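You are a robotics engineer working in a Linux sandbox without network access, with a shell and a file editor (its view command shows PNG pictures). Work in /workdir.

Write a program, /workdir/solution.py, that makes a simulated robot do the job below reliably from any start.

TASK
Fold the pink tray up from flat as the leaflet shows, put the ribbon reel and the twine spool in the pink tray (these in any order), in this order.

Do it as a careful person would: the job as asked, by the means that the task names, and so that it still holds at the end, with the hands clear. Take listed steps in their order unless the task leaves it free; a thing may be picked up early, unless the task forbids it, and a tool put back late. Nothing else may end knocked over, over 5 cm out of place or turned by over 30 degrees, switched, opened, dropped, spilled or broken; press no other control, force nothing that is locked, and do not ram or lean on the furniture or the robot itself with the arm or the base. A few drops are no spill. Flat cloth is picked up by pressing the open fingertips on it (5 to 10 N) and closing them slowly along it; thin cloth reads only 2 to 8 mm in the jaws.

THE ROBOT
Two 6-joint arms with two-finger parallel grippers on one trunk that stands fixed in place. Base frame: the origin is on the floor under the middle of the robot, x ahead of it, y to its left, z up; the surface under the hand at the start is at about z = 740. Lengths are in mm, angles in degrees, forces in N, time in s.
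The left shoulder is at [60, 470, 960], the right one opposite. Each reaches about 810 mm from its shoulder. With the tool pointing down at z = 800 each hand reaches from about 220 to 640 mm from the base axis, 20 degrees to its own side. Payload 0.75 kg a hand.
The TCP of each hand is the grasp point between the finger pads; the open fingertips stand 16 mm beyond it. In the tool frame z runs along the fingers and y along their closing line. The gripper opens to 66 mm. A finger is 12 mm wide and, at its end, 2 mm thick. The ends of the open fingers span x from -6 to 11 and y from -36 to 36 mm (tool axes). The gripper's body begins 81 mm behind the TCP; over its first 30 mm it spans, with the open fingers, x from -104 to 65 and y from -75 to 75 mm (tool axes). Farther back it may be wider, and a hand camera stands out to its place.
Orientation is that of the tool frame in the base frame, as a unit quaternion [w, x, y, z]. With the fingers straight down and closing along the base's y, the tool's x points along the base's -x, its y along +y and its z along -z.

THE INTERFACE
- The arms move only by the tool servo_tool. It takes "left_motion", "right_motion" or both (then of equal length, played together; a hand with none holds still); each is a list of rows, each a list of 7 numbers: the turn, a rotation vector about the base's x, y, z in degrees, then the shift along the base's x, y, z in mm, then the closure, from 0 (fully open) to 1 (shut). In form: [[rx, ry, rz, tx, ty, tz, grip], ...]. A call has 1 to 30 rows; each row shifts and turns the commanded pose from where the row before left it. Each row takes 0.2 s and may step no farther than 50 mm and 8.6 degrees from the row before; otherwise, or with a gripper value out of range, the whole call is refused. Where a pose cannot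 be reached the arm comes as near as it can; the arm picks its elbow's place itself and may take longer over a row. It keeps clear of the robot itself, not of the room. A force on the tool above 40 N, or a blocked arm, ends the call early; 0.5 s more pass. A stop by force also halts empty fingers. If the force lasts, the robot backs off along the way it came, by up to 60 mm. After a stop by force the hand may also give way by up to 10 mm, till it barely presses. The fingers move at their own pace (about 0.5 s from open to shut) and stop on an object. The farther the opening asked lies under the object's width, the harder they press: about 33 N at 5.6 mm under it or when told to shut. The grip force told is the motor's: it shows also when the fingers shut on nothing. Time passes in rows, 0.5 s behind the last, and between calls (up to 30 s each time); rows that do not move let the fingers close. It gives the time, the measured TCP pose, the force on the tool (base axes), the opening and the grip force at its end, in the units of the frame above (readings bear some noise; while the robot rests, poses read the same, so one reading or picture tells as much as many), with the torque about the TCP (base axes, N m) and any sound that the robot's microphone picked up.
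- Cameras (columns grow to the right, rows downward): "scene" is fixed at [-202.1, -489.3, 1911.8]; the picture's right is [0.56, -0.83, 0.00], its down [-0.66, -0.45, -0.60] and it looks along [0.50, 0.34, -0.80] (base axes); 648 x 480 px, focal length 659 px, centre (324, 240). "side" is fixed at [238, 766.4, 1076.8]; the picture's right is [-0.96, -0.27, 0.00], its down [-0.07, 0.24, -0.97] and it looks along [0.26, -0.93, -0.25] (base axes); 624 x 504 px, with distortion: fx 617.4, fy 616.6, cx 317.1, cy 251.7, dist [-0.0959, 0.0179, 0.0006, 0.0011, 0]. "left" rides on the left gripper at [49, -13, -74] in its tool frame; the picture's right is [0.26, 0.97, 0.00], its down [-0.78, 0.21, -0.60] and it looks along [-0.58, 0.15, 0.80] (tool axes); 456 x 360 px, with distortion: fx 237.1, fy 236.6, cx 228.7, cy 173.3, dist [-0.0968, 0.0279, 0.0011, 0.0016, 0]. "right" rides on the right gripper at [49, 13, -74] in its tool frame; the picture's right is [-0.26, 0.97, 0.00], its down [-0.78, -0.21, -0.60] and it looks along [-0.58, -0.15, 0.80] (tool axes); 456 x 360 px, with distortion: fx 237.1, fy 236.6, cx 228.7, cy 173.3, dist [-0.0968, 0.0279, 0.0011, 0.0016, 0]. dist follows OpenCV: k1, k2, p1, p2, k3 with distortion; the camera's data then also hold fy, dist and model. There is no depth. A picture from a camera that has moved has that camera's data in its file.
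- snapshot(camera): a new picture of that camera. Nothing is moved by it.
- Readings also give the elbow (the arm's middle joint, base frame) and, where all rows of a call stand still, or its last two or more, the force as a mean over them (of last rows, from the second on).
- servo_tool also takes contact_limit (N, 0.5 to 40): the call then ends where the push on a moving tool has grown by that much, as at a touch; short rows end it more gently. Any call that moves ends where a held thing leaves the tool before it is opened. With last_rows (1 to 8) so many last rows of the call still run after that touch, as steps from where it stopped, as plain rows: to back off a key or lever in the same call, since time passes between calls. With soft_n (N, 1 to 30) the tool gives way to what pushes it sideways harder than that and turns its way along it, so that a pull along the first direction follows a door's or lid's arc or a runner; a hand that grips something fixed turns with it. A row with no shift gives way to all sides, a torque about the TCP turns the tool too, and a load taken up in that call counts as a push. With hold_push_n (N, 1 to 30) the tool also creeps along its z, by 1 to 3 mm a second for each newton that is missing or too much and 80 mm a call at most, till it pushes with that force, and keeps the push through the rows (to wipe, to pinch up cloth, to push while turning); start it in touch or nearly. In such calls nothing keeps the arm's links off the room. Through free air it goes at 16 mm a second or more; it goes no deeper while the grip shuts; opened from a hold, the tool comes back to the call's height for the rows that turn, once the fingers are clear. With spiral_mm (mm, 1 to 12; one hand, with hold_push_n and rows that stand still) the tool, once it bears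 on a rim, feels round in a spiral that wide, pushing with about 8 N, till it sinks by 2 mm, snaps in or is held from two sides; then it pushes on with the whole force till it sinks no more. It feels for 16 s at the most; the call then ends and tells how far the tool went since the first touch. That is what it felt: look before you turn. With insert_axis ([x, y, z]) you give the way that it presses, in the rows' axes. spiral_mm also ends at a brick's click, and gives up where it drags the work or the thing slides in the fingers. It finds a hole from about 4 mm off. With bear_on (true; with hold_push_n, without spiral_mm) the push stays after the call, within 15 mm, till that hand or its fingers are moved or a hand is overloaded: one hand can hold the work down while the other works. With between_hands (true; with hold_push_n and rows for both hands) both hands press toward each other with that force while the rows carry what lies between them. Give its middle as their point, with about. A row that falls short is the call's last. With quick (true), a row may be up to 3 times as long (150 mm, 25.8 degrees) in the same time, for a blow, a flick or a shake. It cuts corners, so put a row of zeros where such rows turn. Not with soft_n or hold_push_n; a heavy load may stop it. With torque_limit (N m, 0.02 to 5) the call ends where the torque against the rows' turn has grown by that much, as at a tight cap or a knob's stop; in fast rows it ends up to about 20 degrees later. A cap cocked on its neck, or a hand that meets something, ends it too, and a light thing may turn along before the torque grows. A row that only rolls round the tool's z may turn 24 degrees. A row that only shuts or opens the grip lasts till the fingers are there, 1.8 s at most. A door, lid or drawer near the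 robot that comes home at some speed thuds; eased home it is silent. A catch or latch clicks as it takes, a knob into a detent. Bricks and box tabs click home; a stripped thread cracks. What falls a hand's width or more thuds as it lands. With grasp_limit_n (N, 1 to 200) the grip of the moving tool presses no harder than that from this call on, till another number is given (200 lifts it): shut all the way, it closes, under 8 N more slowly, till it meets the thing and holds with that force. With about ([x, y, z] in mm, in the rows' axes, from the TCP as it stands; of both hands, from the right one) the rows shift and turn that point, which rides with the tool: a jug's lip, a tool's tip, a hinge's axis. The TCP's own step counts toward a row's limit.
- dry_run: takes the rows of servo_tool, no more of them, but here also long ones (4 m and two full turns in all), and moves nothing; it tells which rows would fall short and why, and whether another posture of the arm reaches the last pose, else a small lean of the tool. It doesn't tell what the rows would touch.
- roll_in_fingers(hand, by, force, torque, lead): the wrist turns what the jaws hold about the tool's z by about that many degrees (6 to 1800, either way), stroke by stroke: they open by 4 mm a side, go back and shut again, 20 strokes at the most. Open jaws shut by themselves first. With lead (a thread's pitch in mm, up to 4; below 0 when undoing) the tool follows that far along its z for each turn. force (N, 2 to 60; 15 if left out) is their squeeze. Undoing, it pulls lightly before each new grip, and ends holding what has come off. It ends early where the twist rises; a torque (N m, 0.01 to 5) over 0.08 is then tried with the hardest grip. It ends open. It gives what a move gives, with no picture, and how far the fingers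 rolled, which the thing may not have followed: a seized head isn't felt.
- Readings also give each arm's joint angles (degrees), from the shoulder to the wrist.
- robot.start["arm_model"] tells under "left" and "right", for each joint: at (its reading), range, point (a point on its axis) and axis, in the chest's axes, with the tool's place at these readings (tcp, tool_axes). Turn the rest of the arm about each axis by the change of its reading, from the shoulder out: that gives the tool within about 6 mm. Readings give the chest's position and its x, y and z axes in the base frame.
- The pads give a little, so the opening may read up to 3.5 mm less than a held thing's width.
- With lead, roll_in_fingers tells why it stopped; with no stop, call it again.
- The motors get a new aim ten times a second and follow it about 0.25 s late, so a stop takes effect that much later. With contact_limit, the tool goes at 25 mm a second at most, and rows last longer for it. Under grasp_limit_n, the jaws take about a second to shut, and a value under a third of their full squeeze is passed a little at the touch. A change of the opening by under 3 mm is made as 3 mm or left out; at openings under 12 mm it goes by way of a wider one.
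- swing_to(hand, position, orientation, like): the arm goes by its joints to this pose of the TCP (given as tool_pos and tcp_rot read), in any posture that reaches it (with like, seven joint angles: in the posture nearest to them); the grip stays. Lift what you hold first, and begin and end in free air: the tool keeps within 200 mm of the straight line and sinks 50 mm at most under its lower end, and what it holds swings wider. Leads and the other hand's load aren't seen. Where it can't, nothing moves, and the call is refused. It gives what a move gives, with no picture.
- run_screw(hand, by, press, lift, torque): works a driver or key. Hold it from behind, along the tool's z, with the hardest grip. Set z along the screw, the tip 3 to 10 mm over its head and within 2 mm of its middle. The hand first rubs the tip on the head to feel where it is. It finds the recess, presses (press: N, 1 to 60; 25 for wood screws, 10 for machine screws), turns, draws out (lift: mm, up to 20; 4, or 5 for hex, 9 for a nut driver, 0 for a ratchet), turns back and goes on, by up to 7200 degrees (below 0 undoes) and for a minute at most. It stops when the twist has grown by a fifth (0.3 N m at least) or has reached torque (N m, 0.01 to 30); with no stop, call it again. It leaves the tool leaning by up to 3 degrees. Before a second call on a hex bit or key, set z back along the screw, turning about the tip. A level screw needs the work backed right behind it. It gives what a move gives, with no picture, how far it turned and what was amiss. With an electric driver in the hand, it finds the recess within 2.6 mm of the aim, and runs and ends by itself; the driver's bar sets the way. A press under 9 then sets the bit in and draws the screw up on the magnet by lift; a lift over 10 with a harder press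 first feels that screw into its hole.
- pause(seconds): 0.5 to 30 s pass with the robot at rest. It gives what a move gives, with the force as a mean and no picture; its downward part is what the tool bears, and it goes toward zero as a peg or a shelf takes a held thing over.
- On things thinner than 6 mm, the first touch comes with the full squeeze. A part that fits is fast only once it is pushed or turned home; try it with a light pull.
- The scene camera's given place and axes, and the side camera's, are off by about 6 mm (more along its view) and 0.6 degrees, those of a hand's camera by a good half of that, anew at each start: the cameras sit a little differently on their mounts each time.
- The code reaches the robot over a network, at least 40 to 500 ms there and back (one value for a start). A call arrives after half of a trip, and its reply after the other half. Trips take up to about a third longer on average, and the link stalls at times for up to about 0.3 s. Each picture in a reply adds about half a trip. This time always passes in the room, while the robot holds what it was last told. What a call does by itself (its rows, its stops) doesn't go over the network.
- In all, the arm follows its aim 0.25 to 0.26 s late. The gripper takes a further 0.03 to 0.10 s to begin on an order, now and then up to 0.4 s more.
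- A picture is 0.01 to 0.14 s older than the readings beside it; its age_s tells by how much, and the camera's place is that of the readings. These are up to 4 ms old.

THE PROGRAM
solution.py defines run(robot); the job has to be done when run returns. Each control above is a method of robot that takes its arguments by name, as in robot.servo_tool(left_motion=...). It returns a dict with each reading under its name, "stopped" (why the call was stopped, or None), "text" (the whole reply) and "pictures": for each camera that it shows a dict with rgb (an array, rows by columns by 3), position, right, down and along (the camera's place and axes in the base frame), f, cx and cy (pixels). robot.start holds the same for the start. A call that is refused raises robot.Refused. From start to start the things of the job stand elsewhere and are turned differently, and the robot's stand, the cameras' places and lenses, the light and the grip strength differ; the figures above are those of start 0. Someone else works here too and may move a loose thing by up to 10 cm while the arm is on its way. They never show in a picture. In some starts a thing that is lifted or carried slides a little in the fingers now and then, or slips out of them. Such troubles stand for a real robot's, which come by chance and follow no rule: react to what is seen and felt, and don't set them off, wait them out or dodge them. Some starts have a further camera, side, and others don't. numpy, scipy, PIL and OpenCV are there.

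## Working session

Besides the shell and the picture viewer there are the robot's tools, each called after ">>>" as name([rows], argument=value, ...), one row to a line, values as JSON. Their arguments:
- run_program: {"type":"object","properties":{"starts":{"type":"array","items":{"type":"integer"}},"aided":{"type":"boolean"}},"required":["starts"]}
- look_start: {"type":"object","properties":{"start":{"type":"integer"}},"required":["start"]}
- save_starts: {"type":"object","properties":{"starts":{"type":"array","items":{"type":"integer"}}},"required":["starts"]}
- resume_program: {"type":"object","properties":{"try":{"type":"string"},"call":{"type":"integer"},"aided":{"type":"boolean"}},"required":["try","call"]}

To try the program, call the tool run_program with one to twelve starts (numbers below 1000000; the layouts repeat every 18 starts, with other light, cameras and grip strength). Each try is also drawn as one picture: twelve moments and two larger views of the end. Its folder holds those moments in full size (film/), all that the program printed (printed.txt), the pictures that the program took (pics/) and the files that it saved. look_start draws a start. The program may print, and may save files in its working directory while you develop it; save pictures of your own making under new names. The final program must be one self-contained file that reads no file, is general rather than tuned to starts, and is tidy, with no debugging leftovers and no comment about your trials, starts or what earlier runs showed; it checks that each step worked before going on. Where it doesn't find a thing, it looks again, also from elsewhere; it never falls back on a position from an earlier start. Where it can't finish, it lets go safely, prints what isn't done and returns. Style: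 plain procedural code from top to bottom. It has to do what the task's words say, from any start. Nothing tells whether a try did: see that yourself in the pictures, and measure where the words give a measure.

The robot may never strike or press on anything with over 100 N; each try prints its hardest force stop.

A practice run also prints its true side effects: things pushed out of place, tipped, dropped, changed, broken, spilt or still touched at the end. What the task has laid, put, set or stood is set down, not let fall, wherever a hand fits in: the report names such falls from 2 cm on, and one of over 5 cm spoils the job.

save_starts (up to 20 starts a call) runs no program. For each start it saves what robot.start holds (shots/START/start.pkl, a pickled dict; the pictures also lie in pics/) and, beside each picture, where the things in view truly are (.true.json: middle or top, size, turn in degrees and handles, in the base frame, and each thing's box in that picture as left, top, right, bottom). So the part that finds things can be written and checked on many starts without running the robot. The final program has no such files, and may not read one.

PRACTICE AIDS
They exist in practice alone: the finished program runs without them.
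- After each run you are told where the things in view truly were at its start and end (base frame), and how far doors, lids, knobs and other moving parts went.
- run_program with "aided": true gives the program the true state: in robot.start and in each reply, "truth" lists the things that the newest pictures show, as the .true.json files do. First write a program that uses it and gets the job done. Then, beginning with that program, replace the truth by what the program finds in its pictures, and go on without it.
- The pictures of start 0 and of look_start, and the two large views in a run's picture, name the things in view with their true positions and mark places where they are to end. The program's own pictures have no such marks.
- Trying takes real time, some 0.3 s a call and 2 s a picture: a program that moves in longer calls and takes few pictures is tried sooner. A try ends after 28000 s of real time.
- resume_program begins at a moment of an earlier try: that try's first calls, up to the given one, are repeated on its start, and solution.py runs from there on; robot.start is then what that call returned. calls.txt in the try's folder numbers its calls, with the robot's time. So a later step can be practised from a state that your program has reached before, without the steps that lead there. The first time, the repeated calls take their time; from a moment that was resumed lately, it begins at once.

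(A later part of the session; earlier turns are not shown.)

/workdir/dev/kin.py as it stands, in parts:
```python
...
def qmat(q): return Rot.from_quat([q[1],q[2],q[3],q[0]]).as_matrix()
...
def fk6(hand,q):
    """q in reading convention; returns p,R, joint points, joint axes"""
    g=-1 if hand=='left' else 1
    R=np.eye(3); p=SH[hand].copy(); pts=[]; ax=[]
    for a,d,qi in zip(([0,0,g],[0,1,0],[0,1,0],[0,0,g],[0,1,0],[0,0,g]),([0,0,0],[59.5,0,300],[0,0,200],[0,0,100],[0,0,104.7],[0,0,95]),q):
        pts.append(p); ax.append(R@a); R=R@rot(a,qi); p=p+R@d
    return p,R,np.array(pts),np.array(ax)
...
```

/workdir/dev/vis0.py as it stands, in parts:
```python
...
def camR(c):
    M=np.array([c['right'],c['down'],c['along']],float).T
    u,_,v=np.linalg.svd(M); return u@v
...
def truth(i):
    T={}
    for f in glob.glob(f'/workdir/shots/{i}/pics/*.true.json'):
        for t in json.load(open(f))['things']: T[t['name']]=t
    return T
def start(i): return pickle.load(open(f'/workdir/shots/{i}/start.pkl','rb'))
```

```bash
cd /workdir; ls dev; cat dev/vis0.py dev/vis1.py; python3 - <<'E'
import sys; sys.path.insert(0,'dev')
from vis0 import *
from kin import *
np.set_printoptions(precision=2,suppress=True,linewidth=200)
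for i in range(18):
    s=start(i); t=truth(i)
    tr=t['pink tray'] if isinstance(t,dict) and 'pink tray' in t else None
    P=s['pictures']['left']; R=qmat(s['left_tcp_rot'])
    print(i,tr and (tr['centre'],tr['yaw']),R.T@(np.array(P['position'])-s['left_tool_pos']),R.T@np.array(P['along']),round(P['f'],1),np.array(s['left_tool_pos']).round(),np.array(s['right_tool_pos']).round(),'side' in s['pictures'])
print(P.keys())
E
```

```text
__pycache__
body.py
chk.py
e2.py
ex.py
fold.py
kin.py
m.py
steps.py
vis0.py
vis1.py
import numpy as np, cv2, pickle, json, glob
from kin import *
def camR(c):
    M=np.array([c['right'],c['down'],c['along']],float).T
    u,_,v=np.linalg.svd(M); return u@v
def proj(c,P,R=None,t=None):
    R=camR(c) if R is None else R; t=np.array(c['position']) if t is None else t
    q=(np.asarray(P,float)-t)@R; x=q[...,0]/q[...,2]; y=q[...,1]/q[...,2]
    if 'dist' in c:
        k1,k2,p1,p2,k3=c['dist']; r=x*x+y*y; s=1+r*(k1+r*(k2+r*k3))
        x,y=x*s+2*p1*x*y+p2*(r+2*x*x),y*s+p1*(r+2*y*y)+2*p2*x*y
    return np.stack([c['f']*x+c['cx'],c.get('fy',c['f'])*y+c['cy']],-1)
def truth(i):
    T={}
    for f in glob.glob(f'/workdir/shots/{i}/pics/*.true.json'):
        for t in json.load(open(f))['things']: T[t['name']]=t
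    return T
def start(i): return pickle.load(open(f'/workdir/shots/{i}/start.pkl','rb'))
from vis0 import *
from scipy.optimize import least_squares
from scipy import ndimage as ndi
G0=dict(wv=125.,eu=105.,ev=122.9,c1u=142.7,c1v=120.5,e2=168.1,c2v=107.,iv0=64.1,iv1=61.,iu=230.1,su0=99.9,su1=104.5,sv0=21.4,sv1=48.9,e3=72.)
def segs(g):
    # one quadrant (v=x, u=y); pink lies on the left of each run
    q=[((g['wv'],0),(g['wv'],g['eu']-2)),((g['ev'],g['eu']+2),(g['c1v'],g['c1u'])),((g['c1v'],g['c1u']),(g['c2v'],g['e2'])),((g['c2v'],g['e2']),(g['e3']+2,g['e2'])),
       ((g['iv0'],172),(g['iv1'],g['iu'])),((g['iv1'],g['iu']),(50,g['iu'])),((20,g['iu']),(0,g['iu'])),
       ((g['sv0'],g['su0']),(g['sv0'],g['su1'])),((g['sv0'],g['su1']),(g['sv1'],g['su1'])),((g['sv1'],g['su1']),(g['sv1'],g['su0'])),((g['sv1'],g['su0']),(g['sv0'],g['su0']))]
    return q
NP=[14,6,5,6,9,2,3,1,4,1,4]
def edgepts(g):
    P=[];N=[]
    for (a,b),n in zip(segs(g),NP):
        a=np.array(a);b=np.array(b);d=unit(b-a)
        for s in (np.arange(n)+.5)/n:
            for m in ((1,1),(1,-1),(-1,1),(-1,-1)):
                P.append([*((a+(b-a)*s)*m),3]); N.append([*(np.array([d[1],-d[0]])*m),0])
    return np.array(P),np.array(N)
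def pinkness(rgb):
    f=rgb.astype(np.float32); s=f.sum(2)
    r=np.log((f[...,0]+4)/(f[...,1]+4))
    b=(s>300)
    k=np.percentile(r[b],20) if b.sum()>500 else 0
    p=f[...,0]-np.exp(k)*f[...,1]
    dark=cv2.morphologyEx((f.max(2)<95).astype(np.uint8),cv2.MORPH_OPEN,np.ones((7,7),np.uint8))
    return p,cv2.dilate(dark,np.ones((5,5),np.uint8))
def measure(c,pk,R,t,P,N,rng):
    p,dark=pk
    a=proj(c,P,R,t); tan=proj(c,P+np.cross([0,0,1],N),R,t)-a; tan/=np.linalg.norm(tan,axis=1)[:,None]
    n=np.stack([tan[:,1],-tan[:,0]],1); n*=np.sign(((proj(c,P+N,R,t)-a)*n).sum(1))[:,None]
    q=(P-t)@R
    ok=(q[:,2]>20)&(np.hypot(q[:,0],q[:,1])<1.5*q[:,2])&(a[:,0]>4)&(a[:,1]>4)&(a[:,0]<p.shape[1]-4)&(a[:,1]<p.shape[0]-4)
    s=np.arange(-rng-2,rng+2.01,.5)
    X=a[:,None]+n[:,None]*s[None,:,None]-.5
    v=sum(ndi.map_coordinates(p,[X[...,1]+k*tan[:,None,1],X[...,0]+k*tan[:,None,0]],order=1,mode='nearest') for k in (-1,0,1))/3
    dk=ndi.map_coordinates(dark,[X[...,1],X[...,0]],order=0,mode='constant',cval=1)
    g=-ndi.gaussian_filter1d(v,1.5,axis=1,order=1)*2
    g[dk>0]=0; g[:,:3]=0; g[:,-3:]=0
    i=np.argmax(g*(1-.3*np.abs(s)/(rng+2)),1).clip(1,len(s)-2); r=np.arange(len(i))
    y0,y1,y2=g[r,i-1],g[r,i],g[r,i+1]
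    d=s[i]+.5*np.clip(.5*(y0-y2)/np.minimum(y0-2*y1+y2,-1e-6),-1,1)
    ok&=(y1>4)&(y0>0)&(y2>0)
    return ok,a+n*d[:,None],n
def fit(c,R,t,g=G0,rngs=(30,20,12,6,4,3),pk=None):
    pk=pk or pinkness(c['rgb']); P,N=edgepts(g); R0,t0=R,t
    x=np.zeros(6); piv=t0+R0[:,2]*100
    def pose(x):
        r=Rot.from_rotvec(x[:3]*np.pi/180).as_matrix(); return r@R0,piv+r@(t0-piv)+x[3:]
    for rng in rngs:
        ok,m,n=measure(c,pk,*pose(x),P,N,rng)
        def f(x): return np.r_[((proj(c,P[ok],*pose(x))-m[ok])*n[ok]).sum(1),x[:3]/4*rng/8,x[3:]/10*rng/8]
        x=least_squares(f,x,loss='cauchy',f_scale=rng/6).x
    e=f(x)[:-6]
    return *pose(x),(ok,m,n,e)
def draw(c,R,t,g=G0,info=None,k=2):
    im=cv2.resize(c['rgb'][...,::-1],None,fx=k,fy=k,interpolation=cv2.INTER_CUBIC); P,N=edgepts(g)
    for a in proj(c,P[((P-t)@R)[:,2]>30],R,t):
        if np.abs(a).max()<2000: cv2.circle(im,tuple((a*k).astype(int)),1,(255,0,0),-1)
    if info:
        for a in info[1][info[0]]: cv2.circle(im,tuple((a*k).astype(int)),1,(0,255,0),-1)
    return im
def trayframe(T):
    P=np.array([T[n]['centre'][:2] for n in T if 'pivot' in T[n]]); 
    u=np.array([T[n]['centre'][:2] for n in T if n.endswith('inner wall')]); u=unit(u[0]-u[1]); u*=np.sign(u[1])
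    return np.r_[P.mean(0),740.],np.array([[u[1],u[0],0],[-u[0],u[1],0],[0,0,1]])
0 ([458.0, -121.0, 741.0], 73.0) [ 48.17 -13.07 -73.28] [-0.58  0.15  0.8 ] 237.1 [ 346.   72. 1012.] [ 439. -409. 1057.] True
1 ([480.0, -112.0, 741.0], -97.0) [ 48.71 -12.97 -73.66] [-0.58  0.15  0.8 ] 237.1 [343.  80. 964.] [ 391. -292. 1030.] True
2 ([357.0, 17.0, 741.0], 66.0) [ 49.05 -13.57 -73.42] [-0.58  0.15  0.8 ] 237.1 [ 350.  230. 1053.] [ 394. -133.  967.] True
3 ([402.0, -27.0, 742.0], -69.0) [ 48.38 -12.67 -73.27] [-0.58  0.15  0.8 ] 237.1 [338. 104. 993.] [ 365. -202. 1022.] True
4 ([318.0, -91.0, 741.0], -68.0) [ 48.15 -13.16 -73.48] [-0.58  0.15  0.8 ] 237.1 [ 351.   41. 1005.] [ 374. -259. 1066.] True
5 ([410.0, -66.0, 741.0], -125.0) [ 48.96 -12.47 -73.65] [-0.58  0.15  0.8 ] 237.1 [346.  71. 975.] [ 360. -212. 1023.] True
6 ([375.0, -11.0, 741.0], -115.0) [ 48.39 -12.82 -73.64] [-0.58  0.15  0.8 ] 237.1 [ 319.  156. 1066.] [ 368. -197. 1033.] True
7 ([421.0, -36.0, 741.0], -113.0) [ 48.13 -12.61 -73.54] [-0.58  0.15  0.8 ] 237.1 [ 327.  136. 1045.] [ 358. -216. 1053.] True
8 ([429.0, -105.0, 741.0], -60.0) [ 48.73 -12.37 -73.25] [-0.58  0.15  0.8 ] 237.1 [ 338.  104. 1046.] [ 347. -276. 1052.] True
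9 ([352.0, 71.0, 741.0], -97.0) [ 48.28 -12.81 -73.64] [-0.58  0.15  0.8 ] 237.1 [ 320.  150. 1057.] [ 333. -118.  993.] True
10 ([371.0, -73.0, 741.0], -95.0) [ 47.86 -12.97 -73.38] [-0.58  0.15  0.8 ] 237.1 [333. 118. 981.] [ 351. -228. 1051.] True
11 ([477.0, -116.0, 741.0], -103.0) [ 48.78 -13.37 -73.37] [-0.58  0.15  0.8 ] 237.1 [ 278.   81. 1057.] [ 397. -335.  968.] True
12 ([377.0, -37.0, 741.0], -88.0) [ 48.51 -11.92 -73.47] [-0.58  0.15  0.8 ] 237.1 [ 275.   92. 1063.] [ 410. -240.  986.] True
13 ([335.0, 66.0, 741.0], -96.0) [ 48.05 -12.56 -73.28] [-0.58  0.15  0.8 ] 237.1 [ 408.  298. 1063.] [342. -85. 988.] True
14 ([319.0, -85.0, 741.0], -74.0) [ 48.85 -13.72 -73.4 ] [-0.58  0.15  0.8 ] 237.1 [ 286.   40. 1039.] [ 355. -220. 1036.] True
15 ([458.0, 30.0, 741.0], 84.0) [ 48.8  -13.16 -73.52] [-0.58  0.15  0.8 ] 237.1 [381. 169. 985.] [343. -78. 965.] True
16 ([433.0, -200.0, 741.0], -64.0) [ 48.4  -13.36 -73.37] [-0.58  0.15  0.8 ] 237.1 [ 287.   36. 1069.] [ 373. -400. 1073.] True
17 ([384.0, -17.0, 741.0], -71.0) [ 48.93 -13.12 -73.39] [-0.58  0.15  0.8 ] 237.1 [ 343.   82. 1001.] [ 450. -263.  980.] True
dict_keys(['position', 'right', 'down', 'along', 'f', 'cx', 'cy', 'fy', 'dist', 'model', 'age_s', 'rgb'])
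```

```bash
cd /workdir; python3 - <<'E'
import sys; sys.path.insert(0,'dev')
from vis0 import *
for i in range(18):
    t=truth(i); s=start(i)
    o=[f"{n.split()[-1][:5]} {t[n]['centre'][0]:.0f},{t[n]['centre'][1]:.0f}"+(f" y{t[n]['yaw']:.0f}" if n in('pink tray','card tray leaflet') else '') for n in ('pink tray','ribbon reel','twine spool','card tray leaflet') if n in t]
    ot=[f"{n}({t[n]['centre'][0]:.0f},{t[n]['centre'][1]:.0f})" for n in t if not n.startswith('pink') and n not in('ribbon reel','twine spool','card tray leaflet')]
    print(i,' | '.join(o),'cam',np.round(s['pictures']['scene']['position'],-1).astype(int),len(ot),[x for x in ot if abs(float(x.split(',')[-1][:-1]))<450])
import cv2
ims=[]
for i in (2,4,5,16):
    s=start(i); ims.append(np.hstack([cv2.resize(s['pictures'][c]['rgb'][...,::-1],(456,340)) for c in ('scene','left','right')]))
cv2.imwrite('tmp/a.png',np.vstack(ims))
E
```

```text
0 tray 458,-121 y73 | reel 494,240 | spool 503,-481 cam [-200 -490 1910] 0 []
1 tray 480,-112 y-97 | reel 473,233 | spool 505,-408 cam [ 390  570 1500] 0 []
2 tray 357,17 y66 | reel 393,383 | spool 383,-289 cam [ 740  570 1470] 0 []
3 tray 402,-27 y-69 | reel 446,265 | spool 444,-412 cam [  60 -720 1370] 0 []
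4 tray 318,-91 y-68 | reel 405,260 | spool 386,-366 cam [ 130 -990 1660] 0 []
5 tray 410,-66 y-125 | reel 476,237 | spool 511,-417 cam [  40  890 1520] 0 []
6 tray 375,-11 y-115 | reel 388,372 | spool 420,-331 cam [ 450  720 1410] 0 []
7 tray 421,-36 y-113 | reel 538,351 | spool 472,-345 cam [-100 1240 1830] 0 []
8 tray 429,-105 y-60 | reel 548,305 | spool 587,-405 cam [ 710 -720 1440] 0 []
9 tray 352,71 y-97 | reel 463,372 | spool 458,-329 cam [-360 -610 2220] 0 []
10 tray 371,-73 y-95 | reel 426,382 | spool 479,-343 cam [ 600 -620 1510] 0 []
11 tray 477,-116 y-103 | reel 484,250 | spool 469,-401 cam [  90 1230 1830] 1 []
12 tray 377,-37 y-88 | reel 474,338 | spool 550,-386 | leafl 703,-66 y-104 cam [ 120  830 1830] 0 []
13 tray 335,66 y-96 | reel 416,378 | spool 423,-276 cam [-440 -520 2190] 0 []
14 tray 319,-85 y-74 | reel 376,326 | spool 388,-372 cam [ 400  780 1390] 0 []
15 tray 458,30 y84 | reel 488,401 | spool 502,-284 cam [ 170 -560 1450] 0 []
16 tray 433,-200 y-64 | reel 430,251 | spool 428,-477 cam [ 120 -800 1410] 1 []
17 tray 384,-17 y-71 | reel 462,222 | spool 535,-433 cam [ 820  280 1590] 0 []
```

View /workdir/tmp/a.png

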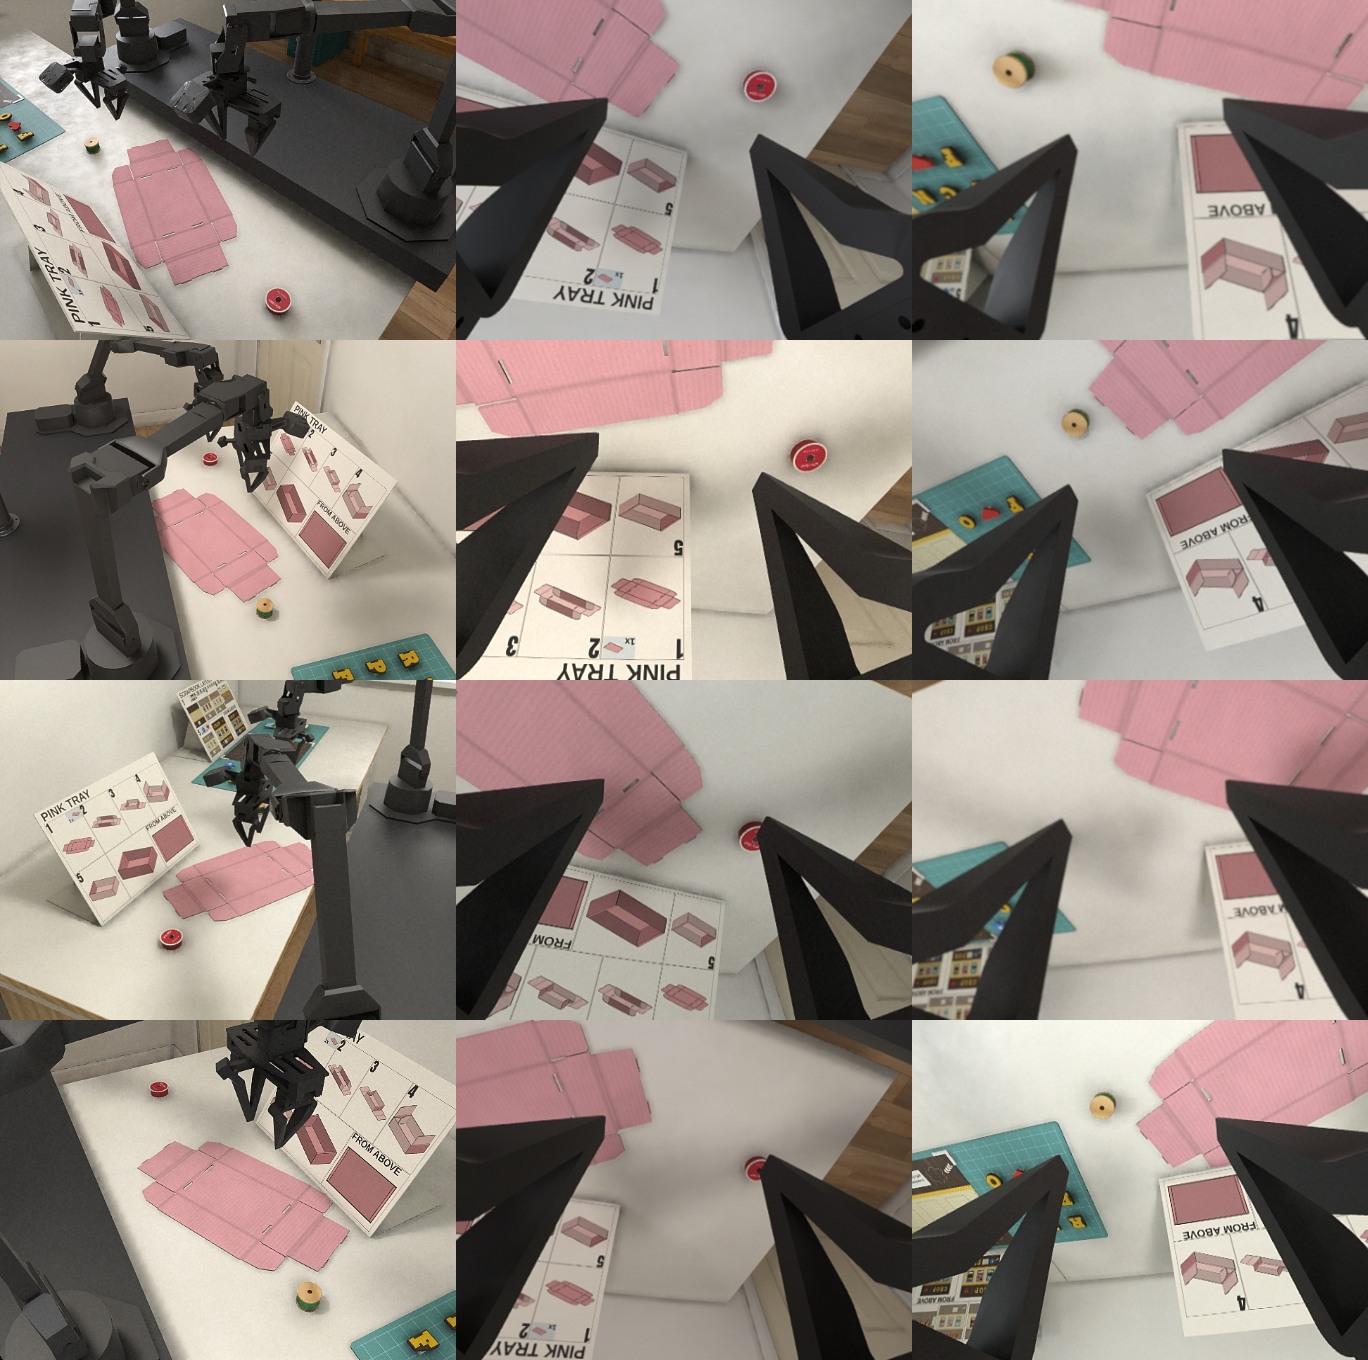

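```bash
cd /workdir; python3 - <<'E'
import sys; sys.path.insert(0,'dev')
from vis0 import *
np.set_printoptions(precision=2,suppress=True,linewidth=200)
s=start(3); print([k for k in s]); m=s['arm_model']['left']; print({k:v for k,v in m.items()})
for i in range(18):
    s=start(i); o=[]
    for h in ('left','right'):
        p,R,_,_=fk6(h,np.delete(s[h+'_joint angles'],2)); m=s['arm_model'][h]
        o+=[(p-s[h+'_tool_pos']).round(1),np.array(m['point'][1])+s['chest position']]
    if i%3==0: print(i,*o)
M={h:[] for h in ('left','right')}
for i in range(18):
    s=start(i)
    for h in M:
        P=s['pictures'][h]; R=qmat(s[h+'_tcp_rot']); M[h].append(np.r_[R.T@(np.array(P['position'])-s[h+'_tool_pos']),(R.T@camR(P)).T.ravel()*100])
for h in M: print(np.mean(M[h],0),np.std(M[h],0))
print(P['position'],P['right'],P['model'])
E
```

```text
['stopped', 'text', 'clock', 'left_tool_pos', 'left_tcp_rot', 'left_contact_force', 'left_ft_torque', 'left_finger_gap', 'left_gripper_force', 'left_joint angles', 'left_elbow', 'right_tool_pos', 'right_tcp_rot', 'right_contact_force', 'right_ft_torque', 'right_finger_gap', 'right_gripper_force', 'right_joint angles', 'right_elbow', 'chest position', 'chest axes', 'pictures', 'arm_model']
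{'at': [52.77, 21.36, 0.0, 73.49, 0.01, 86.46, 52.51], 'range': [[-175.0, 175.0], [-104.0, 70.0], [0.0, 0.0], [2.0, 178.0], [-175.0, 175.0], [-105.0, 126.0], [-175.0, 175.0]], 'point': [[60.0, 470.0, -48.0], [60.0, 470.0, 0.0], [60.0, 470.0, 0.0], [159.7, 338.9, 257.7], [280.2, 180.2, 240.8], [340.5, 100.8, 232.4], [339.0, 102.7, 127.6]], 'axis': [[0.0, 0.0, -1.0], [0.7962, 0.605, 0.0], [0.0, 0.0, 0.0], [0.7962, 0.605, 0.0], [-0.6029, 0.7934, 0.0845], [0.7962, 0.605, -0.0002], [0.014, -0.018, 0.9997]], 'slides': [False, False, False, False, False, False, False], 'tcp': [337.8, 104.4, 32.7], 'tool_axes': [[-0.9999, 0.0036, 0.0132], [0.0039, 0.9998, 0.0179], [-0.0132, 0.018, -0.9998]]}
0 [0.2 0.5 0.3] [ 59.9 470.1 959.9] [-0.1  0.3  0.1] [  59.9 -469.9  959.9]
3 [-0.4  0.1 -0.6] [ 59.9 469.9 959.8] [-0.5  0.   0.4] [  59.9 -470.1  959.8]
6 [-0.2 -0.3 -0. ] [ 60.2 469.9 960. ] [-0.2 -0.   0.4] [  60.2 -470.1  960. ]
9 [-0.6 -0.2  0.2] [ 60. 470. 960.] [ 0.1  0.  -0.1] [  60. -470.  960.]
12 [-0.5  0.2  0. ] [ 60.  470.1 960.1] [-0.2  0.1  0.4] [  60.  -469.9  960.1]
15 [0.  0.  0.3] [ 60.1 470.2 960.1] [-0.2  0.  -0.5] [  60.1 -469.8  960.1]
[ 48.51 -12.93 -73.45  25.62  96.66  -0.03 -77.57  20.54 -59.67 -57.67  15.31  80.25] [0.35 0.44 0.13 0.1  0.03 0.08 0.08 0.1  0.1  0.09 0.09 0.07]
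[ 48.6   12.92 -74.15 -25.65  96.65  -0.04 -77.54 -20.6  -59.69 -57.7  -15.28  80.23] [0.25 0.28 0.15 0.1  0.03 0.09 0.05 0.08 0.09 0.09 0.11 0.06]
[ 402.6 -250.2 1054.4] [ 0.25  0.97 -0.01] radial
```

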